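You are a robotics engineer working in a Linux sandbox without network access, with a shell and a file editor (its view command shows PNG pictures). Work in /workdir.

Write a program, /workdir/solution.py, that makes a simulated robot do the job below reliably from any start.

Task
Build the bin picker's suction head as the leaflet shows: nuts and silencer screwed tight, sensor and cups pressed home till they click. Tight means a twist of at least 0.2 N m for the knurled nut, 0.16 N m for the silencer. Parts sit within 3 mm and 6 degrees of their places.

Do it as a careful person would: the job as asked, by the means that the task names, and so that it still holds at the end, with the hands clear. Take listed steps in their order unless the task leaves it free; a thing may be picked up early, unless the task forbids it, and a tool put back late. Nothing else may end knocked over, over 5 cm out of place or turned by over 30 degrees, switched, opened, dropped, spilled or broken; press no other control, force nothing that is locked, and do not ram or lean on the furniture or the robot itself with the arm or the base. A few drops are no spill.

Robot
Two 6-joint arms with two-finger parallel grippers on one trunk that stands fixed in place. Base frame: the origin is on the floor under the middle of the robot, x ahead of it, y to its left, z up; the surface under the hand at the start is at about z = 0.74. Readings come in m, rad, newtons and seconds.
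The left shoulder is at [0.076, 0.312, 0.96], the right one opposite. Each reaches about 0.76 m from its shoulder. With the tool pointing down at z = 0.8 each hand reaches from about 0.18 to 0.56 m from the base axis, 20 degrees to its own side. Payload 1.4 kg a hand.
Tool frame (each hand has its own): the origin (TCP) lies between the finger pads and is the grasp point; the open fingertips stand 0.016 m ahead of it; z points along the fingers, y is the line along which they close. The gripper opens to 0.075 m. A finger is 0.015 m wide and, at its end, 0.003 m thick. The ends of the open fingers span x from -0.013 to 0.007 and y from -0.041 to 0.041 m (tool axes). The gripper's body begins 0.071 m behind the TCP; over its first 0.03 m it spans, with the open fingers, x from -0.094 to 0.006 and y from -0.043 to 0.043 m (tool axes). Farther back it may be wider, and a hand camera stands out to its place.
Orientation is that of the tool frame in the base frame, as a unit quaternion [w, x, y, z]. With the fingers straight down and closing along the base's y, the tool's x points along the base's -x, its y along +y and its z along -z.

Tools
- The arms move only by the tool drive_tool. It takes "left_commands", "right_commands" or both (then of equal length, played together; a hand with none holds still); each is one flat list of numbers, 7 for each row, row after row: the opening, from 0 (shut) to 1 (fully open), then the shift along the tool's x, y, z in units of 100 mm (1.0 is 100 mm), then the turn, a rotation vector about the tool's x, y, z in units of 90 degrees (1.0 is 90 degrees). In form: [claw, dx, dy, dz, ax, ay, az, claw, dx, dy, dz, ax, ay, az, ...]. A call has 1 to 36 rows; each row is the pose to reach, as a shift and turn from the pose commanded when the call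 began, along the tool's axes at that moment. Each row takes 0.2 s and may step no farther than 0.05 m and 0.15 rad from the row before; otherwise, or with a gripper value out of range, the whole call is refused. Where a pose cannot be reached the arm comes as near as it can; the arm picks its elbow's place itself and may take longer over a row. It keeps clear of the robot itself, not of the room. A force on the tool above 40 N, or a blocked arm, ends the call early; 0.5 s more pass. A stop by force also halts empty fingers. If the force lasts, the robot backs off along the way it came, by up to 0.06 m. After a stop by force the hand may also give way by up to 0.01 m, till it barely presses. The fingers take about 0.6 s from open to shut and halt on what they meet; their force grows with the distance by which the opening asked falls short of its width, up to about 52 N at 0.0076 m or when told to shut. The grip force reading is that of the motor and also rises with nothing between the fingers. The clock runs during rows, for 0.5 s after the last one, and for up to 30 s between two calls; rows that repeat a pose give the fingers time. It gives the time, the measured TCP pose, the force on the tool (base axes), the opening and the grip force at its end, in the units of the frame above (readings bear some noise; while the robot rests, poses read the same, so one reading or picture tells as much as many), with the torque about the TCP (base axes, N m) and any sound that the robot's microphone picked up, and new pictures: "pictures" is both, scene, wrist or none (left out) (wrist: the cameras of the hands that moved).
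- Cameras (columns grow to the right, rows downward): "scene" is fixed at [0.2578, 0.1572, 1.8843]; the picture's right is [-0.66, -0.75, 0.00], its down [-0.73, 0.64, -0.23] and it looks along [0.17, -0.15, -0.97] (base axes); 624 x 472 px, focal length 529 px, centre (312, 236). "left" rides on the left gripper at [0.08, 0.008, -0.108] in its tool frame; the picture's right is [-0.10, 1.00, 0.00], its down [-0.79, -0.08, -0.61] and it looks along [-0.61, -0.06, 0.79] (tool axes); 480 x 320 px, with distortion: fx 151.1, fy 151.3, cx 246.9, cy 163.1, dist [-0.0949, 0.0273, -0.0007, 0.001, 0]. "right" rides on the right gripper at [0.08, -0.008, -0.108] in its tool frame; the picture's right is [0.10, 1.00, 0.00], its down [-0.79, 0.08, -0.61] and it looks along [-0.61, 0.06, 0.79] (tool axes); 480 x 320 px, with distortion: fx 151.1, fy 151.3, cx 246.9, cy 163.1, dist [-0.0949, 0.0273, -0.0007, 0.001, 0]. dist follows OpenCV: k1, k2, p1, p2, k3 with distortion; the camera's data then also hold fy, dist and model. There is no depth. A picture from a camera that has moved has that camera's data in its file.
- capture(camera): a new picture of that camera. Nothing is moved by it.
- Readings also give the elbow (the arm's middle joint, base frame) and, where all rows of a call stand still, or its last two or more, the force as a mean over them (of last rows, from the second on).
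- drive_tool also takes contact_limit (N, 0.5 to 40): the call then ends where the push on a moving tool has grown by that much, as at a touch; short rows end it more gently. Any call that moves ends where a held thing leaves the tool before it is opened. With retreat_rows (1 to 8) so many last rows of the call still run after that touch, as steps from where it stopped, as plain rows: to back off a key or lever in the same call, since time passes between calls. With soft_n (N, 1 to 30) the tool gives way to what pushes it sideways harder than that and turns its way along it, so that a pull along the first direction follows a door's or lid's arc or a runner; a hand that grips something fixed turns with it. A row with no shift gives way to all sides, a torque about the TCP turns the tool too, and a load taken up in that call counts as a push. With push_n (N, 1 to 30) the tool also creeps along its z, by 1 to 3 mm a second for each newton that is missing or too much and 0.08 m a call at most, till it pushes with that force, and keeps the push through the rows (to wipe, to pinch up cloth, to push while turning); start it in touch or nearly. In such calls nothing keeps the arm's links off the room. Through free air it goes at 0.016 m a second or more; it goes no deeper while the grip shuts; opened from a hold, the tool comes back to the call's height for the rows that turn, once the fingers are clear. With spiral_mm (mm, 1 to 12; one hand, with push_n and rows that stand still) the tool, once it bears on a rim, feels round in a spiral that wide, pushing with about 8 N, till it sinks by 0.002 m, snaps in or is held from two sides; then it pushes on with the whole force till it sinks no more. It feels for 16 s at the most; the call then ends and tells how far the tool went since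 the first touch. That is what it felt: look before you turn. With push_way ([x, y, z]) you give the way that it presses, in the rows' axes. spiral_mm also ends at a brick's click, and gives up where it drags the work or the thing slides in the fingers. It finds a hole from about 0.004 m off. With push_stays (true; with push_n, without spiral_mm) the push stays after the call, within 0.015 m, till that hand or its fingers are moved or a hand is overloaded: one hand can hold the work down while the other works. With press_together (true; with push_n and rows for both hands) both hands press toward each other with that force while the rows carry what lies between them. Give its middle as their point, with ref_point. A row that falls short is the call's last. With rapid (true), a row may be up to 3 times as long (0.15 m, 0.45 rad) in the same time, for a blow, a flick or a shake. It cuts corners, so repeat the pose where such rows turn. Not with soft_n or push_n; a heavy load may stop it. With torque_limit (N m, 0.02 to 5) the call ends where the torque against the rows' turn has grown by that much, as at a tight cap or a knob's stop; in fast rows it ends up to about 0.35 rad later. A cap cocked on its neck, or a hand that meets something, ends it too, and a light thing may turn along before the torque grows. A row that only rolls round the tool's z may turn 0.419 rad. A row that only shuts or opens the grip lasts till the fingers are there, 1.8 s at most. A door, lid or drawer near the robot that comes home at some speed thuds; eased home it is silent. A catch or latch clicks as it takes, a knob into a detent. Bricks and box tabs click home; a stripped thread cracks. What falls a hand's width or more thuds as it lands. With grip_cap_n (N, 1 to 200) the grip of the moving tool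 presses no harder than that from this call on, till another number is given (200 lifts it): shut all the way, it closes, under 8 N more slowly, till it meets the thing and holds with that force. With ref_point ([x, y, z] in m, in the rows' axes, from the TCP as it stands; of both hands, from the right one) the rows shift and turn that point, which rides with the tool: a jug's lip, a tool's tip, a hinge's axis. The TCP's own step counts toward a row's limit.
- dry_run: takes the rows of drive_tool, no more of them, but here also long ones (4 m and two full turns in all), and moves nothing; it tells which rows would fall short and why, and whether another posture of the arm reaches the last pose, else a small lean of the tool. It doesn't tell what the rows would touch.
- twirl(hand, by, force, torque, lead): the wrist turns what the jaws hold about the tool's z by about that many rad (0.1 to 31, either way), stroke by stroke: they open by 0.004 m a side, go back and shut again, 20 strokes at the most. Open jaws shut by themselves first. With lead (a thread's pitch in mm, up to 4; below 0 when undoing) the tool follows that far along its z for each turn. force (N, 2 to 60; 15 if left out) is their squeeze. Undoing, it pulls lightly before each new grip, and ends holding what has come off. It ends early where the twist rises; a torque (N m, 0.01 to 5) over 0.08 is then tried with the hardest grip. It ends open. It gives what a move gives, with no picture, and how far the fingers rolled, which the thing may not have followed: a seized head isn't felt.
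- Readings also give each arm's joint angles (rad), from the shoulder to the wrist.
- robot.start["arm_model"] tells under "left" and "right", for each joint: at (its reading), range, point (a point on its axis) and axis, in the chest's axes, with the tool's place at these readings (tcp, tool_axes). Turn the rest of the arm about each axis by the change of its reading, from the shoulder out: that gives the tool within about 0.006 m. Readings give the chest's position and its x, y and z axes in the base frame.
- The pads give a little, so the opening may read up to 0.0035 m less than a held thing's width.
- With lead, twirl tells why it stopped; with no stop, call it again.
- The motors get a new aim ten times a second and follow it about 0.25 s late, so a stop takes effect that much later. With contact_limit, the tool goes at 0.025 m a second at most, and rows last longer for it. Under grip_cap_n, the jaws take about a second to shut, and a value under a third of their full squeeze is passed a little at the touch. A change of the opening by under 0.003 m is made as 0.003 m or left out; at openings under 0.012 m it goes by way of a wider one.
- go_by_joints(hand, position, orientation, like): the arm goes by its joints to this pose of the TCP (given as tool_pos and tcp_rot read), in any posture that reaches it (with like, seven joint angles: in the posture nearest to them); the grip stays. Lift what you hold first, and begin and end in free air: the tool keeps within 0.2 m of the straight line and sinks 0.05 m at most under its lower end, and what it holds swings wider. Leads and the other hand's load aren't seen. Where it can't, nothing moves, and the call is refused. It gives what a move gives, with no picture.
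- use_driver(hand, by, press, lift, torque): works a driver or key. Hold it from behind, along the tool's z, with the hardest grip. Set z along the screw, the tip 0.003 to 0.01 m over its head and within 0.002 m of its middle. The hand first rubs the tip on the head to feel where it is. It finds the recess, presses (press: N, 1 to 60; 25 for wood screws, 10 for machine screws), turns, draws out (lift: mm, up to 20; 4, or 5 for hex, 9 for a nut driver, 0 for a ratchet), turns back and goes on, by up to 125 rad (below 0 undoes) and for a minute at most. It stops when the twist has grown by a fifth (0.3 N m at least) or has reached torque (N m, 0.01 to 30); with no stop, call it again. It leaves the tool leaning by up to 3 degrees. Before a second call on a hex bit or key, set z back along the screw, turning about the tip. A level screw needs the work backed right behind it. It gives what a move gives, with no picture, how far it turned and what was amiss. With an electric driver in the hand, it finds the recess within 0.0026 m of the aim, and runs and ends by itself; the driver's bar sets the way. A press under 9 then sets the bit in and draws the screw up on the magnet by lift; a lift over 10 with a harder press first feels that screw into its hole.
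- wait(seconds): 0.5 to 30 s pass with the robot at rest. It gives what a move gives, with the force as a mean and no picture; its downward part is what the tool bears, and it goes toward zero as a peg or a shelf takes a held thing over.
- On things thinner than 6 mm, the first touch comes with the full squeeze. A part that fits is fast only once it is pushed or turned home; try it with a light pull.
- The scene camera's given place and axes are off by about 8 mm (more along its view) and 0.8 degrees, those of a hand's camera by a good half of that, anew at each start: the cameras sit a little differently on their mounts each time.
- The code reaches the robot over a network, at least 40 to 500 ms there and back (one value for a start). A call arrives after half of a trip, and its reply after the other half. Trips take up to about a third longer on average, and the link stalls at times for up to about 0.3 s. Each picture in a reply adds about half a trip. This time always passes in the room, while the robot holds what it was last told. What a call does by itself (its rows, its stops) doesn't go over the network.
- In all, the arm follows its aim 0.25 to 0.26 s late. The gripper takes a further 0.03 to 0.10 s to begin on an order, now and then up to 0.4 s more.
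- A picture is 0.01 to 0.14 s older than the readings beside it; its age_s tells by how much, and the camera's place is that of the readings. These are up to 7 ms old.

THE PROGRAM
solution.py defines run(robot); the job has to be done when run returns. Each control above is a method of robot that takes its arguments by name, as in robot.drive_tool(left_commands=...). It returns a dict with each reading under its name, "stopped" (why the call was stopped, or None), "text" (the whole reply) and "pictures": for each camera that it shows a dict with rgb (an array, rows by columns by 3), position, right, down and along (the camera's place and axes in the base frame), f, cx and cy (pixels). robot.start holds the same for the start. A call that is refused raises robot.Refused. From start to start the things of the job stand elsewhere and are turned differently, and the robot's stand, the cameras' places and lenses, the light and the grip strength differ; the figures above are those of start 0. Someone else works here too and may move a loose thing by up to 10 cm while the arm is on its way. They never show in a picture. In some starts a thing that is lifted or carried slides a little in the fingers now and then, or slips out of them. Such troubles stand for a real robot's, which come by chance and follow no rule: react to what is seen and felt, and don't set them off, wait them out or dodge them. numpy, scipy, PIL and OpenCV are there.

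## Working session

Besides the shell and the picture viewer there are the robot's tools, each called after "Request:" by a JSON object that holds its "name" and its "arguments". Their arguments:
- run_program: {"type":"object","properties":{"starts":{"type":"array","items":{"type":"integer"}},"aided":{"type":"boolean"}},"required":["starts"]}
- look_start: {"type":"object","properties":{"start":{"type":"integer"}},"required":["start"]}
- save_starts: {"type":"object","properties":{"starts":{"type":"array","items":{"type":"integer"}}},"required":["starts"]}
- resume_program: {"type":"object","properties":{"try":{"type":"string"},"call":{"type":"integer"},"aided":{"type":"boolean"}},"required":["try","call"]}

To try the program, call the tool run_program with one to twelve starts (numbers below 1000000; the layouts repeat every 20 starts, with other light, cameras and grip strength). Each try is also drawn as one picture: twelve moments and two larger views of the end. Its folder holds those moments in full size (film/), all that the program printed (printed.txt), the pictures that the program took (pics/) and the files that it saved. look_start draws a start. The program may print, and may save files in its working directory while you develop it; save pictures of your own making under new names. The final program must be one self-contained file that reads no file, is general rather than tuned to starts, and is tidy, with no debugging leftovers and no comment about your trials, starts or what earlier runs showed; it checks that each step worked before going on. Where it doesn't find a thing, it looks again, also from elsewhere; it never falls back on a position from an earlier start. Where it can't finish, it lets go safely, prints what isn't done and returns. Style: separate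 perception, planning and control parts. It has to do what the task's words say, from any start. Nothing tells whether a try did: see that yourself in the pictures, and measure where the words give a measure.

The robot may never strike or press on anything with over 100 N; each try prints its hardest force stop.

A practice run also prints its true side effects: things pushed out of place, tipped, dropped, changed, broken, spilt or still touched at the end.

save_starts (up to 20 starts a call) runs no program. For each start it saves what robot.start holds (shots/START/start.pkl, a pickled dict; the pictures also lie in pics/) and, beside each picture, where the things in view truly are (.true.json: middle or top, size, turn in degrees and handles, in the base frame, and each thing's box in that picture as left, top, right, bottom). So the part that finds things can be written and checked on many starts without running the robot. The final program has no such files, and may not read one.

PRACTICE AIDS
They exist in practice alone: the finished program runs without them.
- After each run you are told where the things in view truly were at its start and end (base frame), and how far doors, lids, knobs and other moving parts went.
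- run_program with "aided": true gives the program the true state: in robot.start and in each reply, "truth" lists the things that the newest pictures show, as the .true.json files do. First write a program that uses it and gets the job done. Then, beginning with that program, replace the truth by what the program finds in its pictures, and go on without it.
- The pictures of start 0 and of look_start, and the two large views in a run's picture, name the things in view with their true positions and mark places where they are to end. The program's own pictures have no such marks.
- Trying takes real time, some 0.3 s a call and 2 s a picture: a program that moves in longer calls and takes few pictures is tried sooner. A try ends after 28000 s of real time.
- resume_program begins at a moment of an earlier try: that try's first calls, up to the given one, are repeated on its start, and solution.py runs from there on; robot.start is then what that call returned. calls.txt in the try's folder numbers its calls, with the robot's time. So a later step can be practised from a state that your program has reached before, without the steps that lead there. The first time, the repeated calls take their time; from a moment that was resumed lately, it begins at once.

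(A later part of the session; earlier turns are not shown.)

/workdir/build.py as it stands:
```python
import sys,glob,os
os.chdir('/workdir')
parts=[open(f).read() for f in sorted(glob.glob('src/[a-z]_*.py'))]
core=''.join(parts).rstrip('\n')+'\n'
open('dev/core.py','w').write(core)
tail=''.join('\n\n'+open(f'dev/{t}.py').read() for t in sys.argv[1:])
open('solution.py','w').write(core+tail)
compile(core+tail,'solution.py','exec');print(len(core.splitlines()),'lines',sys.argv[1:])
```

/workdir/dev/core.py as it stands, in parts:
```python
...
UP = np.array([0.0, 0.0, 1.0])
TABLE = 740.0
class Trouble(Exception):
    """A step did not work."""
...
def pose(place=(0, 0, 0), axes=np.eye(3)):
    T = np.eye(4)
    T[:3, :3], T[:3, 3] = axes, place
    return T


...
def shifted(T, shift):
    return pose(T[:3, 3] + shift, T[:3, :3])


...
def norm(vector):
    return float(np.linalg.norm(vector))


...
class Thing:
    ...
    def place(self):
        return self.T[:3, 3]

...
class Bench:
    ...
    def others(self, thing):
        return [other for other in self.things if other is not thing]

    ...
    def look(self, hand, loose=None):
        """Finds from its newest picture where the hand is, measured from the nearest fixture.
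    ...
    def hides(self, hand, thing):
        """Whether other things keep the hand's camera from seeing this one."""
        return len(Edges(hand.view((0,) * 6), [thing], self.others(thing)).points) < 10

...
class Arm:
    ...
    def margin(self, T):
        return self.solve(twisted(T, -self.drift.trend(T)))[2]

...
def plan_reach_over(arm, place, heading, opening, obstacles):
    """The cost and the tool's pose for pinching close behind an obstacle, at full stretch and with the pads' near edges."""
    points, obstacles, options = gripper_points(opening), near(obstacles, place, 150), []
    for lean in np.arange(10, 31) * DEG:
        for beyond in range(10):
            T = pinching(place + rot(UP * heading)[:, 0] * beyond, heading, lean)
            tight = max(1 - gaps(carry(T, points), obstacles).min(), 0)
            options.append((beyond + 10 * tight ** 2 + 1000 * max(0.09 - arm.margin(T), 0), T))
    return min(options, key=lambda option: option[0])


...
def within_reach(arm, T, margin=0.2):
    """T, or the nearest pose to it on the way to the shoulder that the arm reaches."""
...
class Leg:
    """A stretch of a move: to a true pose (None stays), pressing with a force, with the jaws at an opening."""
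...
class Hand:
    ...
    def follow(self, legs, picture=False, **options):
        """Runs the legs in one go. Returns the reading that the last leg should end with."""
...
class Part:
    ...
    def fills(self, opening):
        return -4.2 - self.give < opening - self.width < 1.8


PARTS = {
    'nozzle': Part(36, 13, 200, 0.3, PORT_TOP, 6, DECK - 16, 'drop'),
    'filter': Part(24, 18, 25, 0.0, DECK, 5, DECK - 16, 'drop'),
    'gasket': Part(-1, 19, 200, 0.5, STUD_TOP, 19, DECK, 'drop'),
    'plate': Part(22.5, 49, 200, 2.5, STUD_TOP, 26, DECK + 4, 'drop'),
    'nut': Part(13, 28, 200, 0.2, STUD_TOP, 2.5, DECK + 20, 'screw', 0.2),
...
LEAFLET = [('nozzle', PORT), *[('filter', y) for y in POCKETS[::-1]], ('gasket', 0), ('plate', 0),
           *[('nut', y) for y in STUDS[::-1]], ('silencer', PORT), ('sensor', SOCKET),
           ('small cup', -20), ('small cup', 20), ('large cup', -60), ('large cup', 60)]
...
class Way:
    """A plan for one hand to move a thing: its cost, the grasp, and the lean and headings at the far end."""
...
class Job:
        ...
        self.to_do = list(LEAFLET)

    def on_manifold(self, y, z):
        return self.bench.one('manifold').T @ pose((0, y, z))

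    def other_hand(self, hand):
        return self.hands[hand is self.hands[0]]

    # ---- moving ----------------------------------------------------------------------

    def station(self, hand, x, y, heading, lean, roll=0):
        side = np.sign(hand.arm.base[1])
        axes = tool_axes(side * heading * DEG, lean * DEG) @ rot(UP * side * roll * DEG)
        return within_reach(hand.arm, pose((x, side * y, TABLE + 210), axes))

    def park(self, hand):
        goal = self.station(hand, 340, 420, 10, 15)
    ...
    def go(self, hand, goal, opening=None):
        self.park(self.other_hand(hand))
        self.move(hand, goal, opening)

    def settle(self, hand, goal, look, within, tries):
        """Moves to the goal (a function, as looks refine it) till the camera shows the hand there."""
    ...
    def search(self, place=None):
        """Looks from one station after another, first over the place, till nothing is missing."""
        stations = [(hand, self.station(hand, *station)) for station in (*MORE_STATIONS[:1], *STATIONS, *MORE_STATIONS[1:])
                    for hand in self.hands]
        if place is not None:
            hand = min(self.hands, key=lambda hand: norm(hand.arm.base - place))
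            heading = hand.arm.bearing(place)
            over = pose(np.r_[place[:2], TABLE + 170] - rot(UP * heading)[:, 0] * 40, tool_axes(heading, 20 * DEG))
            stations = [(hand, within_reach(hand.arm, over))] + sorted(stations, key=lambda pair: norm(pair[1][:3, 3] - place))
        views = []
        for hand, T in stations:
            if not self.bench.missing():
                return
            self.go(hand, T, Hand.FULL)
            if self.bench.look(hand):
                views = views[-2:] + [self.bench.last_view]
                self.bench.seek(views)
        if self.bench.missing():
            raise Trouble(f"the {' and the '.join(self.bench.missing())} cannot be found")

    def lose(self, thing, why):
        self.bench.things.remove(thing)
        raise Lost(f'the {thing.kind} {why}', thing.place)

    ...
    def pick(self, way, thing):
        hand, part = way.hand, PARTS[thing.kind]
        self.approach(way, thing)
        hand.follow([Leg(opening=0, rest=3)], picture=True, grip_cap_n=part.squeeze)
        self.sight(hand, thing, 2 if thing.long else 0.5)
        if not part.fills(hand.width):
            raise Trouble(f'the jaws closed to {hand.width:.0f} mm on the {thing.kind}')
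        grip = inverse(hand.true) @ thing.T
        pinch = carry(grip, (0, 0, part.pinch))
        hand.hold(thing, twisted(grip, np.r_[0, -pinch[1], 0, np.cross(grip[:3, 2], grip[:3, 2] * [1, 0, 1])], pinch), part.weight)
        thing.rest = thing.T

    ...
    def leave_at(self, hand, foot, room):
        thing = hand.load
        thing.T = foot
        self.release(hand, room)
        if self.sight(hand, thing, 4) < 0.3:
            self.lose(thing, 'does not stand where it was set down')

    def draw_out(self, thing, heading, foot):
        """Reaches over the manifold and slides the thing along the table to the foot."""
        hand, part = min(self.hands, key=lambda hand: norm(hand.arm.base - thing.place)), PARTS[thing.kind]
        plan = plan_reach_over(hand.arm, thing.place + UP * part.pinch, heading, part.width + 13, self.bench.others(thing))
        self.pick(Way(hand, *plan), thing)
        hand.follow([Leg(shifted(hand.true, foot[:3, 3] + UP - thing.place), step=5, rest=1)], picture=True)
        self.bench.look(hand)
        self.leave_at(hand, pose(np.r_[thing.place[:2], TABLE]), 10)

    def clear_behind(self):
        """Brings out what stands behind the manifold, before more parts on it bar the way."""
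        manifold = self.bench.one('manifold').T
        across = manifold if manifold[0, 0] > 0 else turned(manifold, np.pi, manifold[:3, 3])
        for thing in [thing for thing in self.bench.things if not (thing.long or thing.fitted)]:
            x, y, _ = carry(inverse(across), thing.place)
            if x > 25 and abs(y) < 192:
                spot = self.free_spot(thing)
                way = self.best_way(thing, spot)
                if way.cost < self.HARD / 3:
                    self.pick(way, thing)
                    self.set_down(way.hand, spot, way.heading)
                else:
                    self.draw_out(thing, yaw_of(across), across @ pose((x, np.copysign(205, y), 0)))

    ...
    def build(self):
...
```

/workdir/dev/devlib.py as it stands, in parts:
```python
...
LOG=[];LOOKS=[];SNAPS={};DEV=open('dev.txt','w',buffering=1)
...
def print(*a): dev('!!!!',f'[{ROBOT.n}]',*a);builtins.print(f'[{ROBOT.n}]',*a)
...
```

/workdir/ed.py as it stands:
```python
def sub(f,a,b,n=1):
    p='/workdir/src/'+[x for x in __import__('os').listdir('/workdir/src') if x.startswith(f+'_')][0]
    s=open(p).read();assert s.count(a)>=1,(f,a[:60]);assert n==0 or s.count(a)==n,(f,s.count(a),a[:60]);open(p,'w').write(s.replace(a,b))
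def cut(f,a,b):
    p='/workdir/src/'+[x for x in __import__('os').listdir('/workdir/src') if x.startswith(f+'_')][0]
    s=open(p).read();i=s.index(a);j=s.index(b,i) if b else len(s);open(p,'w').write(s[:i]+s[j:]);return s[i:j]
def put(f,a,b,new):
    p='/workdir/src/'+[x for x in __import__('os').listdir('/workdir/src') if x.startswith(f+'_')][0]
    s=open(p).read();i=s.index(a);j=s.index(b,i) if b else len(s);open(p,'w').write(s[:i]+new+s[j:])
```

```bash
cd /workdir; for s in 5 45 65 85; do echo == $s; grep -v '^  \|^Trace' runs/030_start$s/dev.txt | sed -n '/SURVEY/,$p' | grep -v ' r \|silencer \[' | sed 's/SURVEY\(.\{30\}\).*\(silencer.*\)/SURVEY\1 \2/' | cut -c1-220; done
```

```text
== 5
SURVEY [565.6 50.6 740.0] 0.6 gasket silencer[0.8 -0.8] nut[0.0 -0.4] filter[-0.4 -1.2] nut[3.8 0.4]
######## clear call 9 t=48 cpu=23 real=87
[10] l move w=74.9 F=[2.6 0.4 1.4] Mz=0.06 off=[-0.4 0.4 2.2] [0.0 -0.2 -0.1]
---- pick nut [610.1 209.0 740.0] l c=37.4 ln=18 h=1>[-50]
[19] l move q=0.90 sur=[-2.8 -2.8 -4.3]  w=41.0 F=[-11.4 1.6 0.7] Mz=0.02 off=[-1.4 -4.8 -2.2] [-0.1 0.1 0.2]
[20] l settle q=0.91 sur=[-0.1 1.4 -0.3]  w=41.0 F=[2.9 -0.6 1.1] Mz=0.01 off=[3.7 -0.6 2.0] [-0.0 -0.7 0.2]
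[21] l settle q=0.83 sur=[0.4 0.2 -0.4]  w=41.0 F=[3.7 -0.9 0.2] Mz=0.06 off=[3.5 -0.6 2.2] [-0.0 -0.6 -0.2]
[22] l settle q=0.87 sur=[0.1 -0.1 0.0]  w=41.0 F=[5.6 -0.9 0.2] Mz=0.00 off=[4.1 -0.4 2.0] [0.0 -1.0 0.1]
[23] l settle q=0.87 sur=[0.2 0.1 0.1]  w=41.0 F=[4.1 -0.2 0.2] Mz=-0.01 off=[4.1 -0.5 2.1] [-0.0 -1.2 0.1]
[24] l pick q=0.79 sur=[0.1 1.9 0.2]  w=0.0 F=[-1.6 0.3 0.3] Mz=-0.06
core.Trouble: the jaws closed to 0 mm on the nut
######## end call 24 t=96 cpu=25 real=149
== 45
SURVEY [566.2 50.0 740.0] 0.7 gasket silencer[-0.1 -0.8] nut[-0.1 -0.2] nut[2.1 -0.0]
######## clear call 9 t=45 cpu=21 real=81
[10] l move w=74.9 F=[-0.6 -0.3 -0.6] Mz=-0.04 off=[-3.3 -2.0 -0.7] [0.3 0.2 -0.3]
---- pick nut [608.8 208.0 740.0] l c=1.8 ln=15 h=1>
[19] l move q=-1.00 sur=[0.0 0.0 0.0]  w=40.9 F=[-8.2 0.4 11.8] Mz=0.08 off=[7.1 -0.7 51.7] [-0.3 -3.6 0.0]
[19] l move q=-1.00 sur=[0.0 0.0 0.0]  w=40.9 F=[-8.2 0.4 11.8] Mz=0.08 off=[7.1 -0.7 51.7] [-0.3 -3.6 0.0]
core.Lost: the nut is not where it was
######## end call 19 t=82 cpu=24 real=126
== 65
SURVEY [565.7 50.4 740.0] 0.7 gasket silencer[1.2 -0.7] nut[0.2 -0.3] nut[1.1 -0.3]
######## clear call 9 t=46 cpu=21 real=85
[10] l move w=75.0 F=[-1.7 -0.2 -1.1] Mz=-0.03 off=[2.2 0.2 -2.4] [0.0 -0.4 -0.3]
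---- pick nut [607.3 208.1 740.0] l c=36.1 ln=15 h=0>[-52]
[19] l move q=0.93 sur=[-6.5 -2.2 -3.4]  w=41.0 F=[-13.4 1.9 1.1] Mz=0.06 off=[-1.9 -3.5 -0.9] [0.0 -0.5 0.0]
[20] l settle q=0.87 sur=[0.2 2.1 1.2]  w=41.0 F=[-5.3 -0.2 1.1] Mz=0.03 off=[4.0 2.2 3.0] [-0.1 -0.9 -0.0]
[21] l settle q=0.91 sur=[0.2 1.4 -0.4]  w=41.0 F=[5.9 0.7 0.3] Mz=-0.04 off=[4.4 2.1 0.4] [-0.1 -0.8 0.4]
[22] l settle q=0.86 sur=[1.2 0.7 1.2]  w=41.0 F=[11.4 -1.0 1.0] Mz=0.06 off=[3.4 1.5 4.0] [-0.0 -0.8 0.3]
[23] l settle q=0.89 sur=[-0.1 -0.0 -2.2]  w=41.0 F=[-13.9 2.3 1.2] Mz=0.00 off=[4.2 0.9 1.8] [-0.1 -0.9 0.2]
[24] l pick q=0.87 sur=[-0.1 -0.2 1.5]  w=25.6 F=[-3.1 0.7 0.8] Mz=0.04
[25] l move w=25.6 F=[3.4 -1.4 0.8] Mz=0.03 off=[229.0 300.1 -9.8] [-0.1 -0.2 52.3] STOP stopped in row 9 (left hand): the force on the tool passed its limit at 40 N (the readings are from after the stop); the commanded 
core.Stopped: the left arm was stopped: stopped in row 9 (left hand): the force on the tool passed its limit at 40 N (the readings are from after the stop); the commanded pose is now the measured one
######## end call 25 t=94 cpu=24 real=150
== 85
SURVEY [565.8 50.2 740.0] 0.7 gasket silencer[1.7 -0.6] nut[-0.2 -0.5] nut[1.6 -0.4]
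######## clear call 9 t=45 cpu=20 real=80
[10] l move w=75.0 F=[1.3 0.1 0.1] Mz=-0.01 off=[-0.5 -0.7 -2.4] [0.1 0.3 -0.2]
---- pick nut [608.0 207.9 740.0] l c=5.0 ln=16 h=1>
[20] l move w=41.0 F=[0.4 -1.1 0.8] Mz=0.00 off=[-8.6 0.8 36.6] [-0.3 -1.3 -0.2] STOP stopped in row 20 (left hand): the force on the tool passed its limit at 40 N (the readings are from after the stop); the commanded po
core.Stopped: the left arm was stopped: stopped in row 20 (left hand): the force on the tool passed its limit at 40 N (the readings are from after the stop); the commanded pose is now the measured one
######## end call 20 t=85 cpu=24 real=128
```

```bash
cd /workdir; cat > dev/l1.py <<'E'
import pickle,sys,numpy as np
from core import *
np.set_printoptions(suppress=True,linewidth=200,precision=3)
run=sys.argv[1];LOG,LOOKS=pickle.load(open(f'/workdir/runs/{run}/log.pkl','rb'))
for n in map(int,sys.argv[2:]):
    name,kw,r,_=LOG[n-LOG[0][1].get('n0',0)];side='left' if 'left_commands' in kw else 'right'
    rows=np.array(kw[side+'_commands']).reshape(-1,7)
    print(n,side,len(rows),'t',r['time_s'],'dt',round(r['time_s']-LOG[n-1][2]['time_s'],1),r[side+'_tool_pos'],r[side+'_joint angles'],r[side+'_wrist_force'],r.get('stopped'))
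    print([l for l in r['text'].splitlines() if not l.startswith(('left_','right_','chest','time_s'))])
E
cd dev; python3 l1.py 030_start45 19;  python3 l1.py 030_start85 19 20; python3 l1.py 030_start65 19 24 25; python3 l1.py 030_start5 19 24;python3 l1.py 029_start25 19 23
```

```text
19 left 21 t 82.5 dt 5.0 [0.6163, 0.2029, 0.8458] [0.154, 1.199, 0.0, 0.496, 1.072, 1.562, 0.215] [-8.2, 0.4, 11.8] None
["left joints allow a turn about the tool's z of: [2.269, -1.745]"]
19 right 18 t 80.0 dt 5.7 [0.3403, -0.4198, 0.9466] [-0.4, 0.045, 0.0, 1.901, 0.927, 1.515, -0.237] [-0.1, -1.2, -0.6] None
["right joints allow a turn about the tool's z of: [2.443, -1.92]"]
20 left 21 t 84.8 dt 4.8 [0.6049, 0.2037, 0.8313] [0.157, 1.134, 0.0, 0.677, 0.981, 1.562, 0.209] [0.4, -1.1, 0.8] stopped in row 20 (left hand): the force on the tool passed its limit at 40 N (the readings are from after the stop); the commanded pose is now the measured one
["left joints allow a turn about the tool's z of: [2.269, -1.745]", 'stops so far: 1, the hardest at 40 N', 'stopped in row 20 (left hand): the force on the tool passed its limit at 40 N (the readings are from after the stop); the commanded pose is now the measured one']
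19 left 21 t 83.4 dt 5.2 [0.6136, 0.2032, 0.7992] [0.155, 1.237, 0.0, 0.597, 0.963, 1.567, 0.209] [-13.4, 1.9, 1.1] None
["left joints allow a turn about the tool's z of: [2.269, -1.745]"]
24 left 4 t 91.3 dt 1.7 [0.6184, 0.2035, 0.7716] [0.154, 1.295, 0.0, 0.593, 0.908, 1.566, 0.206] [-5.6, 0.6, 0.4] None
["left joints allow a turn about the tool's z of: [2.269, -1.92]"]
25 left 35 t 93.9 dt 2.6 [0.6096, 0.2072, 0.782] [0.15, 1.197, 0.0, 0.749, 0.846, 1.567, 0.208] [3.4, -1.4, 0.8] stopped in row 9 (left hand): the force on the tool passed its limit at 40 N (the readings are from after the stop); the commanded pose is now the measured one
["left joints allow a turn about the tool's z of: [2.269, -1.745]", 'stops so far: 1, the hardest at 40 N', 'stopped in row 9 (left hand): the force on the tool passed its limit at 40 N (the readings are from after the stop); the commanded pose is now the measured one']
19 left 21 t 87.0 dt 5.2 [0.6124, 0.2024, 0.7955] [0.159, 1.164, 0.0, 0.764, 0.838, 1.574, 0.223] [-11.4, 1.6, 0.7] None
["left joints allow a turn about the tool's z of: [2.269, -1.745]"]
24 left 4 t 95.5 dt 1.9 [0.6173, 0.2093, 0.7697] [0.147, 1.192, 0.0, 0.817, 0.742, 1.576, 0.206] [-3.3, 0.6, 0.4] None
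["left joints allow a turn about the tool's z of: [2.269, -1.745]"]
19 left 21 t 83.1 dt 5.0 [0.6218, 0.2052, 0.8055] [0.152, 1.251, 0.0, 0.548, 0.97, 1.571, 0.199] [-13.3, 2.5, 0.0] None
["left joints allow a turn about the tool's z of: [2.269, -1.92]"]
23 left 4 t 90.1 dt 1.7 [0.6279, 0.204, 0.7742] [0.152, 1.344, 0.0, 0.489, 0.941, 1.571, 0.199] [-7.4, 0.9, -0.4] None
["left joints allow a turn about the tool's z of: [2.269, -1.92]"]
```

View /workdir/runs/030_start45/film.png

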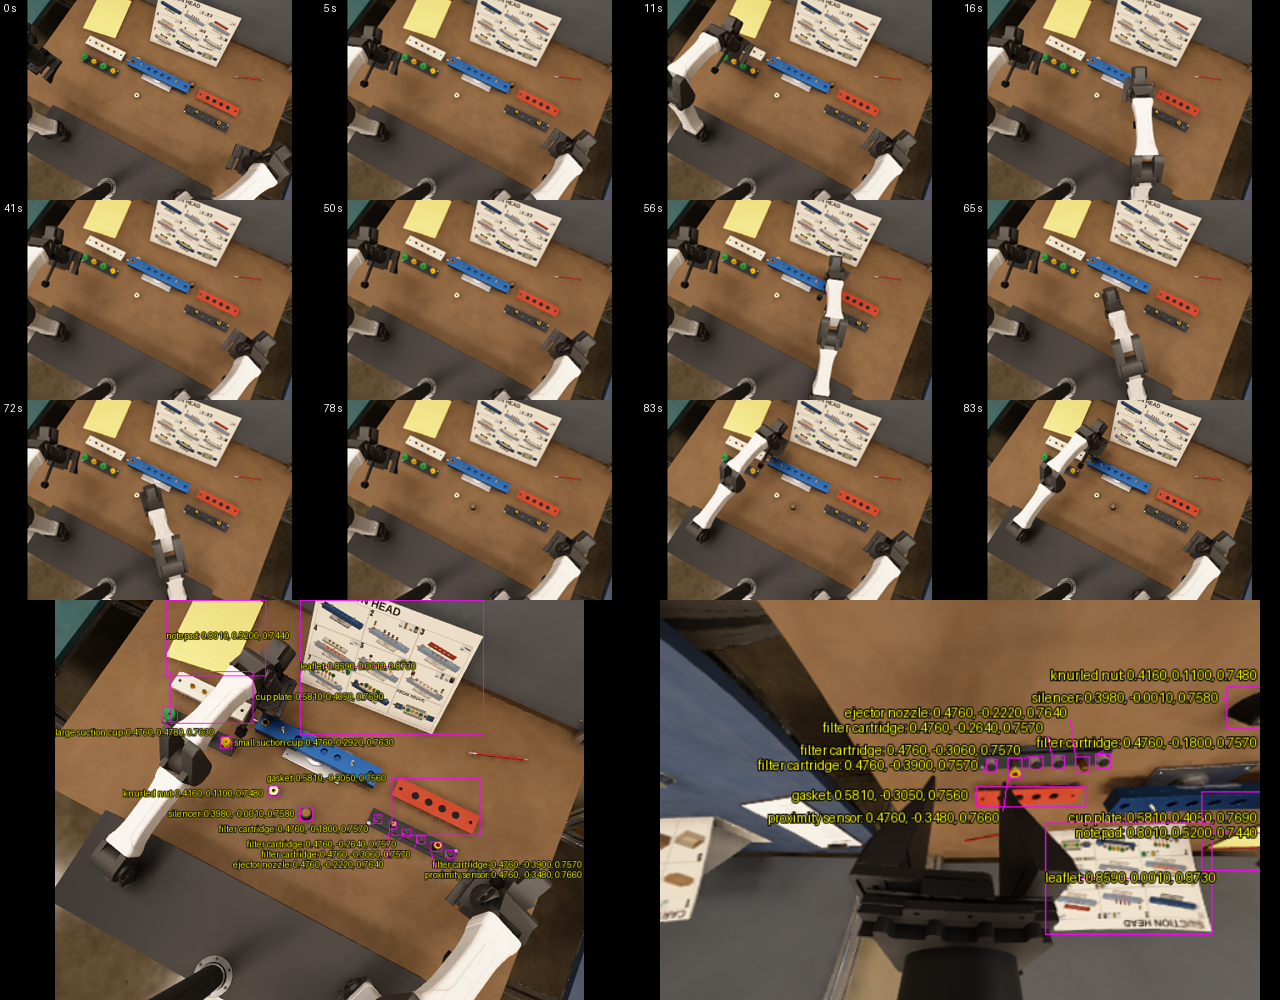

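```bash
cd /workdir; cat > e1.py <<'E'
from ed import *
put('g','''    def draw_out(''','''    def clear_behind(''','''    def draw_out(self, thing, heading, foot):
        """Reaches over the manifold, looking on the way down, and slides the thing along the table to the foot."""
        def plan():
            return Way(hand, *plan_reach_over(hand.arm, thing.place + UP * part.pinch, heading, opening, self.bench.others(thing)))

        def above(height):
            return within_reach(hand.arm, shifted(plan().grasp, UP * height), 0.08)

        hand, part = self.hand_near(thing.place), PARTS[thing.kind]
        opening = part.width + 13
        self.go(hand, above(95), opening)
        self.bench.look(hand)
        self.settle(hand, lambda: above(65), lambda: self.bench.look(hand), (4, 4), 2)
        self.pick(plan(), thing)
        hand.follow([Leg(shifted(hand.true, foot[:3, 3] + UP - thing.place), step=5, rest=1)], picture=True)
        self.bench.look(hand)
        self.leave_at(hand, pose(np.r_[thing.place[:2], TABLE]), 10)

''')
sub('g','''    # ---- moving ---''','''    def hand_near(self, place):
        return min(self.hands, key=lambda hand: norm(hand.arm.base - place))

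    # ---- moving ---''')
sub('g','''            hand = min(self.hands, key=lambda hand: norm(hand.arm.base - place))
''','''            hand = self.hand_near(place)
''')
sub('g','way.cost < self.HARD / 3','way.cost < self.EASY')
sub('g','''        if not part.fills(hand.width):
            raise Trouble(f'the jaws closed to {hand.width:.0f} mm on the {thing.kind}')
''','''        if not part.fills(hand.width):
            if self.bench.hides(hand, thing):
                self.lose(thing, 'is not between the jaws')
            raise Trouble(f'the jaws closed to {hand.width:.0f} mm on the {thing.kind}')
''')
sub('e','1000 * max(0.09 - arm.margin(T), 0)','100 * max(0.17 - arm.margin(T), 0)')
E
python3 e1.py; cat > dev/x16.py <<'E'
def exp(robot):
    job=Job(robot);job.to_do=job.to_do[:1];job.fit_part=lambda *a:None;job.build();del job.fit_part;job.to_do=list(LEAFLET)
E
python3 build.py devlib x16
```

```text
1618 lines ['devlib', 'x16']
```

Request:
{"name": "run_program", "arguments": {"starts": [5,45,65,85], "aided": true}}

```text
start 5: the program crashed; ended at 99 s after 24 calls; force stops 0; side effects: none; picture: runs/031_start5/film.png
truly, at the start (base frame, m): filter cartridge middle [0.476, -0.18, 0.757], turned -90.0 degrees; filter cartridge middle [0.476, -0.264, 0.757], turned -90.0 degrees; filter cartridge middle [0.476, -0.306, 0.757], turned -90.0 degrees; filter cartridge middle [0.476, -0.39, 0.757], turned -90.0 degrees; ejector nozzle middle [0.476, -0.222, 0.764], turned -90.0 degrees; gasket middle [0.581, -0.305, 0.756], turned -90.0 degrees; cup plate middle [0.581, 0.405, 0.769], turned -90.0 degrees; knurled nut middle [0.416, 0.11, 0.748], turned -90.0 degrees; knurled nut middle [0.608, 0.207, 0.748], turned -110.0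 degrees; silencer middle [0.61, -0.136, 0.758], turned -76.0 degrees; proximity sensor middle [0.476, -0.348, 0.766], turned -90.0 degrees; large suction cup middle [0.476, 0.478, 0.763], turned -90.0 degrees; small suction cup middle [0.476, 0.416, 0.763], turned -90.0 degrees; small suction cup middle [0.476, 0.292, 0.763], turned -90.0 degrees; large suction cup middle [0.476, 0.354, 0.763], turned -90.0 degrees
truly, at the end (base frame, m): filter cartridge middle [0.476, -0.18, 0.757], turned -90.0 degrees; filter cartridge middle [0.476, -0.264, 0.757], turned -90.0 degrees; filter cartridge middle [0.476, -0.306, 0.757], turned -90.0 degrees; filter cartridge middle [0.476, -0.39, 0.757], turned -90.0 degrees; ejector nozzle middle [0.476, -0.222, 0.764], turned -90.0 degrees; gasket middle [0.581, -0.305, 0.756], turned -90.0 degrees; cup plate middle [0.581, 0.405, 0.769], turned -90.0 degrees; knurled nut middle [0.416, 0.11, 0.748], turned -90.0 degrees; knurled nut middle [0.665, 0.152, 0.748], turned -109.0 degrees; silencer middle [0.399, -0.002, 0.758], turned -21.0 degrees; proximity sensor middle [0.476, -0.348, 0.766], turned -90.0 degrees; large suction cup middle [0.476, 0.478, 0.763], turned -90.0 degrees; small suction cup middle [0.476, 0.292, 0.763], turned -90.0 degrees; leaflet middle [0.859, 0.001, 0.873], turned -87.0 degrees; notepad middle [0.801, 0.52, 0.744], turned -82.0 degrees
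[24] Trying again, as the nut is not between the jaws.
Traceback (most recent call last):
  File "solution.py", line 1714, in run
    try: globals().get('exp',_run)(robot)
         ~~~~~~~~~~~~~~~~~~~~~~~~~^^^^^^^
  File "solution.py", line 1739, in exp
    job=Job(robot);job.to_do=job.to_do[:1];job.fit_part=lambda *a:None;job.build();del job.fit_part;job.to_do=list(LEAFLET)
                                                                       ~~~~~~~~~^^
  File "solution.py", line 1599, in build
    self.recover(place)
    ~~~~~~~~~~~~^^^^^^^
  File "solution.py", line 1726, in g
    def g(self,*a,**k): before(self,*a,**k);return f(self,*a,**k)
                        ~~~~~~^^^^^^^^^^^^^
  File "solution.py", line 1730, in <lambda>
    _wrap('recover',lambda s,*a:mark(f'recover {a}'))
                                ~~~~^^^^^^^^^^^^^^^^
  File "solution.py", line 1695, in mark
    dev(f'######## {name} call {ROBOT.n} t={ROBOT.last["time_s"]:.0f} cpu={time.process_time():.0f} real={time.time()-ROBOT.t0:.0f}');SNAPS[ROBOT.n]=pickle.dumps(ROBOT.job)
                                                                                                                                                     ~~~~~~~~~~~~^^^^^^^^^^^
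AttributeError: Can't get local object 'exp.<locals>.<lambda>'
Traceback (most recent call last):
  File "solution.py", line 1716, in run
    finally: mark('end');save()
             ~~~~^^^^^^^
  File "solution.py", line 1695, in mark
    dev(f'######## {name} call {ROBOT.n} t={ROBOT.last["time_s"]:.0f} cpu={time.process_time():.0f} real={time.time()-ROBOT.t0:.0f}');SNAPS[ROBOT.n]=pickle.dumps(ROBOT.job)
                                                                                                                                                     ~~~~~~~~~~~~^^^^^^^^^^^
AttributeError: Can't get local object 'exp.<locals>.<lambda>'

start 45: the program ran to its end; ended at 108 s after 30 calls; force stops 0; side effects: none; picture: runs/031_start45/film.png
truly, at the start (base frame, m): filter cartridge middle [0.476, -0.18, 0.757], turned -90.0 degrees; filter cartridge middle [0.476, -0.264, 0.757], turned -90.0 degrees; filter cartridge middle [0.476, -0.306, 0.757], turned -90.0 degrees; filter cartridge middle [0.476, -0.39, 0.757], turned -90.0 degrees; ejector nozzle middle [0.476, -0.222, 0.764], turned -90.0 degrees; gasket middle [0.581, -0.305, 0.756], turned -90.0 degrees; cup plate middle [0.581, 0.405, 0.769], turned -90.0 degrees; knurled nut middle [0.416, 0.11, 0.748], turned -90.0 degrees; knurled nut middle [0.608, 0.207, 0.748], turned -110.0 degrees; silencer middle [0.611, -0.136, 0.758], turned -76.0 degrees; proximity sensor middle [0.476, -0.348, 0.766], turned -90.0 degrees; large suction cup middle [0.476, 0.478, 0.763], turned -90.0 degrees; small suction cup middle [0.476, 0.416, 0.763], turned -90.0 degrees; small suction cup middle [0.476, 0.292, 0.763], turned -90.0 degrees; large suction cup middle [0.476, 0.354, 0.763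], turned -90.0 degrees
truly, at the end (base frame, m): filter cartridge middle [0.476, -0.18, 0.757], turned -90.0 degrees; filter cartridge middle [0.476, -0.264, 0.757], turned -90.0 degrees; filter cartridge middle [0.476, -0.306, 0.757], turned -90.0 degrees; filter cartridge middle [0.476, -0.39, 0.757], turned -90.0 degrees; ejector nozzle middle [0.476, -0.222, 0.764], turned -90.0 degrees; gasket middle [0.581, -0.305, 0.756], turned -90.0 degrees; cup plate middle [0.581, 0.405, 0.769], turned -90.0 degrees; knurled nut middle [0.416, 0.11, 0.748], turned -90.0 degrees; knurled nut middle [0.609, 0.254, 0.748], turned -110.0 degrees; silencer middle [0.397, -0.001, 0.758], turned -20.0 degrees; proximity sensor middle [0.476, -0.348, 0.766], turned -90.0 degrees; large suction cup middle [0.476, 0.478, 0.763], turned -90.0 degrees; small suction cup middle [0.476, 0.416, 0.763], turned -90.0 degrees; small suction cup middle [0.476, 0.292, 0.763], turned -90.0 degrees; large suction cup middle [0.476, 0.354, 0.763], turned -90.0 degrees

start 65: the program ran to its end; ended at 106 s after 28 calls; force stops 0; side effects: none; picture: runs/031_start65/film.png
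truly, at the start (base frame, m): filter cartridge middle [0.476, -0.18, 0.757], turned -90.0 degrees; filter cartridge middle [0.476, -0.264, 0.757], turned -90.0 degrees; filter cartridge middle [0.476, -0.306, 0.757], turned -90.0 degrees; filter cartridge middle [0.476, -0.39, 0.757], turned -90.0 degrees; ejector nozzle middle [0.476, -0.222, 0.764], turned -90.0 degrees; gasket middle [0.581, -0.305, 0.756], turned -90.0 degrees; cup plate middle [0.581, 0.405, 0.769], turned -90.0 degrees; knurled nut middle [0.416, 0.11, 0.748], turned -90.0 degrees; knurled nut middle [0.608, 0.207, 0.748], turned -110.0 degrees; silencer middle [0.61, -0.136, 0.758], turned -76.0 degrees; proximity sensor middle [0.476, -0.348, 0.766], turned -90.0 degrees; large suction cup middle [0.476, 0.478, 0.763], turned -90.0 degrees; small suction cup middle [0.476, 0.416, 0.763], turned -90.0 degrees; small suction cup middle [0.476, 0.292, 0.763], turned -90.0 degrees; large suction cup middle [0.476, 0.354, 0.763], turned -90.0 degrees
truly, at the end (base frame, m): filter cartridge middle [0.476, -0.18, 0.757], turned -90.0 degrees; filter cartridge middle [0.476, -0.264, 0.757], turned -90.0 degrees; filter cartridge middle [0.476, -0.306, 0.757], turned -90.0 degrees; filter cartridge middle [0.476, -0.39, 0.757], turned -90.0 degrees; ejector nozzle middle [0.476, -0.222, 0.764], turned -90.0 degrees; gasket middle [0.581, -0.305, 0.756], turned -90.0 degrees; cup plate middle [0.581, 0.405, 0.769], turned -90.0 degrees; knurled nut middle [0.416, 0.11, 0.748], turned -90.0 degrees; knurled nut middle [0.608, 0.254, 0.748], turned -110.0 degrees; silencer middle [0.4, -0.001, 0.758], turned -20.0 degrees; proximity sensor middle [0.476, -0.348, 0.766], turned -90.0 degrees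; large suction cup middle [0.476, 0.478, 0.763], turned -90.0 degrees; small suction cup middle [0.476, 0.416, 0.763], turned -90.0 degrees; small suction cup middle [0.476, 0.292, 0.763], turned -90.0 degrees; large suction cup middle [0.476, 0.354, 0.763], turned -90.0 degrees

start 85: the program crashed; ended at 107 s after 22 calls; force stops 0; side effects: none; picture: runs/031_start85/film.png
truly, at the start (base frame, m): filter cartridge middle [0.476, -0.18, 0.757], turned -90.0 degrees; filter cartridge middle [0.476, -0.264, 0.757], turned -90.0 degrees; filter cartridge middle [0.476, -0.306, 0.757], turned -90.0 degrees; filter cartridge middle [0.476, -0.39, 0.757], turned -90.0 degrees; ejector nozzle middle [0.476, -0.222, 0.764], turned -90.0 degrees; gasket middle [0.581, -0.305, 0.756], turned -90.0 degrees; cup plate middle [0.581, 0.405, 0.769], turned -90.0 degrees; knurled nut middle [0.416, 0.11, 0.748], turned -90.0 degrees; knurled nut middle [0.608, 0.207, 0.748], turned -110.0 degrees; silencer middle [0.611, -0.136, 0.758], turned -76.0 degrees; proximity sensor middle [0.476, -0.348, 0.766], turned -90.0 degrees; large suction cup middle [0.476, 0.478, 0.763], turned -90.0 degrees; small suction cup middle [0.476, 0.416, 0.763], turned -90.0 degrees; small suction cup middle [0.476, 0.292, 0.763], turned -90.0 degrees; large suction cup middle [0.476, 0.354, 0.763], turned -90.0 degrees
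truly, at the end (base frame, m): filter cartridge middle [0.476, -0.18, 0.757], turned -90.0 degrees; filter cartridge middle [0.476, -0.264, 0.757], turned -90.0 degrees; filter cartridge middle [0.476, -0.306, 0.757], turned -90.0 degrees; filter cartridge middle [0.476, -0.39, 0.757], turned -90.0 degrees; ejector nozzle middle [0.476, -0.222, 0.764], turned -90.0 degrees; gasket middle [0.581, -0.305, 0.756], turned -90.0 degrees; cup plate middle [0.581, 0.405, 0.769], turned -90.0 degrees; knurled nut middle [0.416, 0.11, 0.748], turned -90.0 degrees; silencer middle [0.611, -0.136, 0.758], turned -76.0 degrees; proximity sensor middle [0.476, -0.348, 0.766], turned -90.0 degrees; large suction cup middle [0.476, 0.478, 0.763], turned -90.0 degrees; small suction cup middle [0.476, 0.416, 0.763], turned -90.0 degrees; large suction cup middle [0.476, 0.354, 0.763], turned -90.0 degrees; leaflet middle [0.859, 0.001, 0.873], turned -87.0 degrees; notepad middle [0.801, 0.52, 0.744], turned -82.0 degrees
[22] Trying again, as the nut is not between the jaws.
Traceback (most recent call last):
  File "solution.py", line 1714, in run
    try: globals().get('exp',_run)(robot)
         ~~~~~~~~~~~~~~~~~~~~~~~~~^^^^^^^
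  File "solution.py", line 1739, in exp
    job=Job(robot);job.to_do=job.to_do[:1];job.fit_part=lambda *a:None;job.build();del job.fit_part;job.to_do=list(LEAFLET)
                                                                       ~~~~~~~~~^^
  File "solution.py", line 1599, in build
    self.recover(place)
    ~~~~~~~~~~~~^^^^^^^
  File "solution.py", line 1726, in g
    def g(self,*a,**k): before(self,*a,**k);return f(self,*a,**k)
                        ~~~~~~^^^^^^^^^^^^^
  File "solution.py", line 1730, in <lambda>
    _wrap('recover',lambda s,*a:mark(f'recover {a}'))
                                ~~~~^^^^^^^^^^^^^^^^
  File "solution.py", line 1695, in mark
    dev(f'######## {name} call {ROBOT.n} t={ROBOT.last["time_s"]:.0f} cpu={time.process_time():.0f} real={time.time()-ROBOT.t0:.0f}');SNAPS[ROBOT.n]=pickle.dumps(ROBOT.job)
                                                                                                                                                     ~~~~~~~~~~~~^^^^^^^^^^^
AttributeError: Can't get local object 'exp.<locals>.<lambda>'
Traceback (most recent call last):
  File "solution.py", line 1716, in run
    finally: mark('end');save()
             ~~~~^^^^^^^
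  File "solution.py", line 1695, in mark
    dev(f'######## {name} call {ROBOT.n} t={ROBOT.last["time_s"]:.0f} cpu={time.process_time():.0f} real={time.time()-ROBOT.t0:.0f}');SNAPS[ROBOT.n]=pickle.dumps(ROBOT.job)
                                                                                                                                                     ~~~~~~~~~~~~^^^^^^^^^^^
AttributeError: Can't get local object 'exp.<locals>.<lambda>'
```

```bash
cd /workdir; for s in 5 45 65 85; do echo == $s; grep -v '^  \|^Trace' runs/031_start$s/dev.txt | sed -n '/SURVEY/,$p' | grep -v ' r \|silencer \[' | sed 's/SURVEY\(.\{30\}\).*\(silencer.*\)/SURVEY\1 \2/' | cut -c1-200; done; head -20 runs/031_start85/dev.txt | cut -c1-150
```

```text
== 5
SURVEY [565.5 50.8 740.0] 0.7 gasket silencer[0.6 -0.9] nut[-0.0 -0.2] filter[-0.5 -1.2] filter[-0.5 -1.0] nut[3.0 0.3]
[10] l move w=74.9 F=[-0.8 -0.1 0.6] Mz=-0.04 off=[-1.1 0.1 0.9] [0.2 0.1 -0.3]
[20] l move q=0.93 sur=[-3.8 -1.8 -6.1]  w=41.0 F=[2.2 -1.1 0.8] Mz=-0.02 off=[-1.7 -2.1 -4.8] [-0.1 -0.0 0.2]
[21] l settle q=0.91 sur=[-1.1 1.5 2.3]  w=41.0 F=[14.4 -2.4 0.6] Mz=-0.01 off=[0.8 0.9 1.1] [0.0 -0.2 0.3]
---- pick nut [609.2 209.1 740.0] l c=5.0 ln=18 h=1>
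[22] l move q=0.94 sur=[-1.3 0.3 -3.5]  w=41.0 F=[-10.5 1.9 0.4] Mz=0.04 off=[-3.5 0.9 -6.1] [0.2 0.9 0.1]
[23] l settle q=0.83 sur=[1.7 -0.6 1.1]  w=41.0 F=[6.6 -0.9 0.7] Mz=0.04 off=[0.3 0.2 0.2] [0.2 0.5 0.1]
[24] l pick q=0.79 sur=[-0.0 0.5 -0.1]  w=0.0 F=[3.5 -0.5 0.0] Mz=-0.04
!!!! [24] Trying again, as the nut is not between the jaws.
######## recover (array([609.2, 209.1, 740.0]),) call 24 t=99 cpu=28 real=147
AttributeError: Can't get local object 'exp.<locals>.<lambda>'
######## end call 24 t=99 cpu=28 real=147
== 45
SURVEY [566.0 49.5 740.0] 0.7 gasket silencer[-0.2 -0.7] nut[0.0 -0.2] nut[2.1 0.1]
[10] l move w=74.9 F=[0.0 1.1 -0.1] Mz=-0.01 off=[-2.4 -2.4 -1.4] [0.1 -0.0 -0.5]
[20] l move q=0.87 sur=[-4.6 -3.1 -5.4]  w=40.9 F=[-12.7 2.1 -2.0] Mz=0.01 off=[-2.7 -2.6 -6.6] [0.2 0.5 -0.0]
[21] l settle q=0.93 sur=[-0.9 0.1 -0.4]  w=40.9 F=[-5.0 1.0 -0.4] Mz=-0.01 off=[0.3 1.0 0.5] [0.1 -0.0 -0.1]
---- pick nut [608.8 207.6 740.0] l c=6.0 ln=18 h=1>
[22] l move q=0.95 sur=[0.1 -0.4 0.1]  w=40.9 F=[-4.1 1.3 -1.0] Mz=0.01 off=[-0.1 -0.5 -3.6] [0.1 0.1 0.1]
[23] l settle q=0.89 sur=[0.9 -0.5 0.9]  w=40.9 F=[0.4 -0.7 0.6] Mz=0.00 off=[1.4 -0.2 1.9] [0.2 -0.2 -0.3]
[24] l settle q=0.82 sur=[-0.3 -0.2 -1.3]  w=40.9 F=[13.0 -1.9 -2.0] Mz=0.07 off=[0.2 -0.1 -1.9] [-0.2 0.1 0.0]
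[25] l settle q=0.87 sur=[0.5 -0.5 0.8]  w=40.9 F=[-6.5 0.5 0.0] Mz=0.00 off=[1.3 0.2 4.5] [-0.0 -0.3 0.2]
[26] l settle q=0.90 sur=[0.1 0.6 0.5]  w=40.9 F=[0.2 0.1 0.7] Mz=0.02 off=[0.8 0.4 0.8] [0.1 -0.0 -0.2]
[27] l pick q=0.91 sur=[-0.1 -0.1 -0.0]  w=25.4 F=[-6.6 1.2 0.5] Mz=0.01
[28] l draw_out q=0.84 sur=[0.4 -1.4 -0.6]  w=25.4 F=[0.7 0.0 -0.6] Mz=0.00 off=[2.0 -0.8 1.8] [-0.2 0.2 -0.2] TRUE=[610 254 751] 0/-110 e-t=[2.1 -0.5 -0.5]
[29] l release q=0.91 sur=[-0.1 -0.3 0.0] nut:0.91 w=36.6 F=[-4.0 0.9 0.3] Mz=0.01 off=[3.3 -0.1 8.8] [-0.1 -1.0 0.1] TRUE=[609 254 748] 0/-110 e-t=[-0.4 -0.7 -0.5]
[30] l move w=36.6 F=[4.5 4.1 1.4] Mz=0.02 off=[-0.4 0.7 -1.3] [-0.2 0.5 -0.1]
######## end call 30 t=108 cpu=27 real=164
== 65
SURVEY [565.7 50.6 740.0] 0.7 gasket silencer[1.4 -0.8] nut[-0.1 -0.4] nut[1.2 -0.1]
[10] l move w=75.0 F=[-1.1 0.0 -1.4] Mz=-0.04 off=[2.3 1.1 -1.8] [0.4 -0.3 -0.2]
[19] l move q=0.93 sur=[-3.7 -1.7 -2.7]  w=41.0 F=[-10.7 1.5 -2.8] Mz=0.01 off=[-1.4 -3.4 -4.6] [0.3 0.5 -0.4]
[20] l settle q=0.93 sur=[1.1 0.5 1.9]  w=41.0 F=[-4.3 -0.3 0.3] Mz=-0.03 off=[1.2 0.9 -2.4] [-0.1 -0.0 0.1]
---- pick nut [607.5 208.5 740.0] l c=7.0 ln=18 h=1>
[21] l move q=0.96 sur=[0.5 1.0 0.4]  w=41.0 F=[-2.7 1.6 -0.6] Mz=-0.03 off=[3.0 1.1 0.5] [-0.0 -0.5 0.2]
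[22] l settle q=0.92 sur=[0.8 -0.8 0.4]  w=41.0 F=[5.2 -0.5 0.4] Mz=0.00 off=[1.8 -1.9 1.6] [-0.1 -0.5 -0.1]
[23] l settle q=0.92 sur=[-0.1 -0.5 0.3]  w=41.0 F=[-3.2 0.0 0.1] Mz=0.02 off=[0.6 -1.3 3.7] [0.0 0.0 -0.2]
[24] l settle q=0.81 sur=[-0.1 0.1 -0.7]  w=41.0 F=[3.9 -1.4 -0.5] Mz=0.01 off=[-0.0 -0.2 -0.9] [-0.1 0.3 0.1]
[25] l pick q=0.82 sur=[0.1 0.1 0.3]  w=25.3 F=[4.9 -1.0 -0.1] Mz=0.01
[26] l draw_out q=0.77 sur=[0.3 -0.7 -0.4]  w=25.3 F=[2.9 -0.6 -1.0] Mz=0.03 off=[0.2 -0.4 2.1] [0.0 0.2 0.1] TRUE=[609 255 751] 0/-110 e-t=[0.3 -1.1 -0.2]
[27] l release q=0.93 sur=[0.6 -0.1 0.5] nut:0.92 w=36.4 F=[1.9 -0.3 0.8] Mz=-0.04 off=[1.7 -0.2 5.5] [-0.1 -0.6 0.0] TRUE=[608 254 748] 0/-110 e-t=[-1.0 0.1 -0.4]
[28] l move w=36.4 F=[-0.3 0.3 -1.3] Mz=0.03 off=[-1.1 -0.8 2.3] [-0.2 0.2 0.1]
######## end call 28 t=106 cpu=27 real=155
== 85
SURVEY [566.2 30.5 740.0] 0.8 gasket silencer[-0.4 -0.6] sensor[-0.9 -4.0] filter[-0.7 -3.7] filter[-0.3 -3.5] filter[-17.6 630.2]
[17] l move q=0.65 sur=[-1.4 17.4 -4.1]  w=41.0 F=[-8.3 1.8 -2.8] Mz=-0.02 off=[2.6 16.3 -6.0] [0.7 0.1 0.4]
[18] l settle q=0.64 sur=[-0.5 3.5 0.2]  w=41.0 F=[-11.8 3.0 -0.6] Mz=-0.02 off=[0.4 4.4 -0.8] [0.1 -0.1 0.2]
[19] l settle q=0.62 sur=[0.0 0.5 -0.2]  w=41.0 F=[-9.1 0.7 -1.1] Mz=-0.02 off=[-1.3 0.3 0.1] [0.0 -0.0 0.2]
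---- pick nut [612.1 190.0 740.0] l c=5.0 ln=21 h=1>
[20] l move q=0.61 sur=[0.6 1.2 -0.1]  w=41.0 F=[-2.1 1.6 -0.2] Mz=-0.06 off=[0.2 0.4 -3.7] [0.1 -0.0 -0.2]
[21] l settle q=0.59 sur=[2.7 3.1 0.3]  w=41.0 F=[-13.9 2.7 1.7] Mz=0.05 off=[0.5 0.3 -1.6] [0.0 -0.1 0.1]
[22] l pick q=0.59 sur=[-0.4 0.1 0.3]  w=0.0 F=[-1.0 0.2 0.4] Mz=0.01
!!!! [22] Trying again, as the nut is not between the jaws.
######## recover (array([612.1, 190.0, 740.0]),) call 22 t=107 cpu=43 real=159
AttributeError: Can't get local object 'exp.<locals>.<lambda>'
######## end call 22 t=107 cpu=43 real=159
[5] l move w=75.0 F=[-0.3 0.8 0.6] Mz=0.00 off=[0.1 0.3 0.7] [0.1 0.0 -0.1]
[8] r move w=75.0 F=[0.2 0.3 0.4] Mz=-0.03 off=[0.3 -0.4 -0.6] [-0.2 0.0 -0.1]
[9] l move q=0.86 sur=[-7.4 -19.5 9.6]  w=75.0 F=[-10.0 1.0 -4.0] Mz=0.02 off=[-9.4 -18.4 7.7] [-3.3 -0.6 -3.3]
[10] l move w=75.0 F=[0.0 -0.2 1.3] Mz=-0.06 off=[-0.3 0.2 0.1] [0.1 0.1 -0.6]
[11] r move q=0.96 sur=[-3.1 -13.7 -2.7]  w=75.0 F=[-0.8 -0.5 0.5] Mz=0.01 off=[-2.0 -14.2 1.0] [-2.9 -0.7 -3.6]
[12] r move w=75.0 F=[1.0 0.0 0.4] Mz=-0.02 off=[0.6 -0.5 -0.1] [-0.3 0.0 0.3]
[13] l move q=0.89 sur=[0.6 -3.0 -3.2]  w=75.0 F=[2.4 -0.6 0.7] Mz=0.00 off=[2.0 -3.9 -0.3] [-0.1 -0.4 0.4]
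[14] l move w=75.0 F=[0.4 -0.7 -0.4] Mz=0.00 off=[-0.9 1.1 0.5] [0.3 0.3 0.3]
[15] r move q=0.76 sur=[-3.5 -4.3 -1.7]  w=75.0 F=[-5.9 -3.9 -2.7] Mz=0.03 off=[-3.9 -4.9 -0.3] [0.6 -0.8 0.0]
SURVEY [566.2 30.5 740.0] 0.8 gasket[-1.2 -2.0] plate[-0.0 40.3] large cup[0.3 40.2] large cup[0.0 0.7] small cup[-0.5 0.6] filter[-0.6 -3.0] small cu
[16] r move w=75.0 F=[0.4 -0.7 -0.3] Mz=0.00 off=[-0.8 -0.4 -0.2] [-0.4 0.1 0.2]
[17] l move q=0.65 sur=[-1.4 17.4 -4.1]  w=41.0 F=[-8.3 1.8 -2.8] Mz=-0.02 off=[2.6 16.3 -6.0] [0.7 0.1 0.4]
[18] l settle q=0.64 sur=[-0.5 3.5 0.2]  w=41.0 F=[-11.8 3.0 -0.6] Mz=-0.02 off=[0.4 4.4 -0.8] [0.1 -0.1 0.2]
[19] l settle q=0.62 sur=[0.0 0.5 -0.2]  w=41.0 F=[-9.1 0.7 -1.1] Mz=-0.02 off=[-1.3 0.3 0.1] [0.0 -0.0 0.2]
---- pick nut [612.1 190.0 740.0] l c=5.0 ln=21 h=1>
[20] l move q=0.61 sur=[0.6 1.2 -0.1]  w=41.0 F=[-2.1 1.6 -0.2] Mz=-0.06 off=[0.2 0.4 -3.7] [0.1 -0.0 -0.2]
[21] l settle q=0.59 sur=[2.7 3.1 0.3]  w=41.0 F=[-13.9 2.7 1.7] Mz=0.05 off=[0.5 0.3 -1.6] [0.0 -0.1 0.1]
[22] l pick q=0.59 sur=[-0.4 0.1 0.3]  w=0.0 F=[-1.0 0.2 0.4] Mz=0.01
!!!! [22] Trying again, as the nut is not between the jaws.
######## recover (array([612.1, 190.0, 740.0]),) call 22 t=107 cpu=43 real=159
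```

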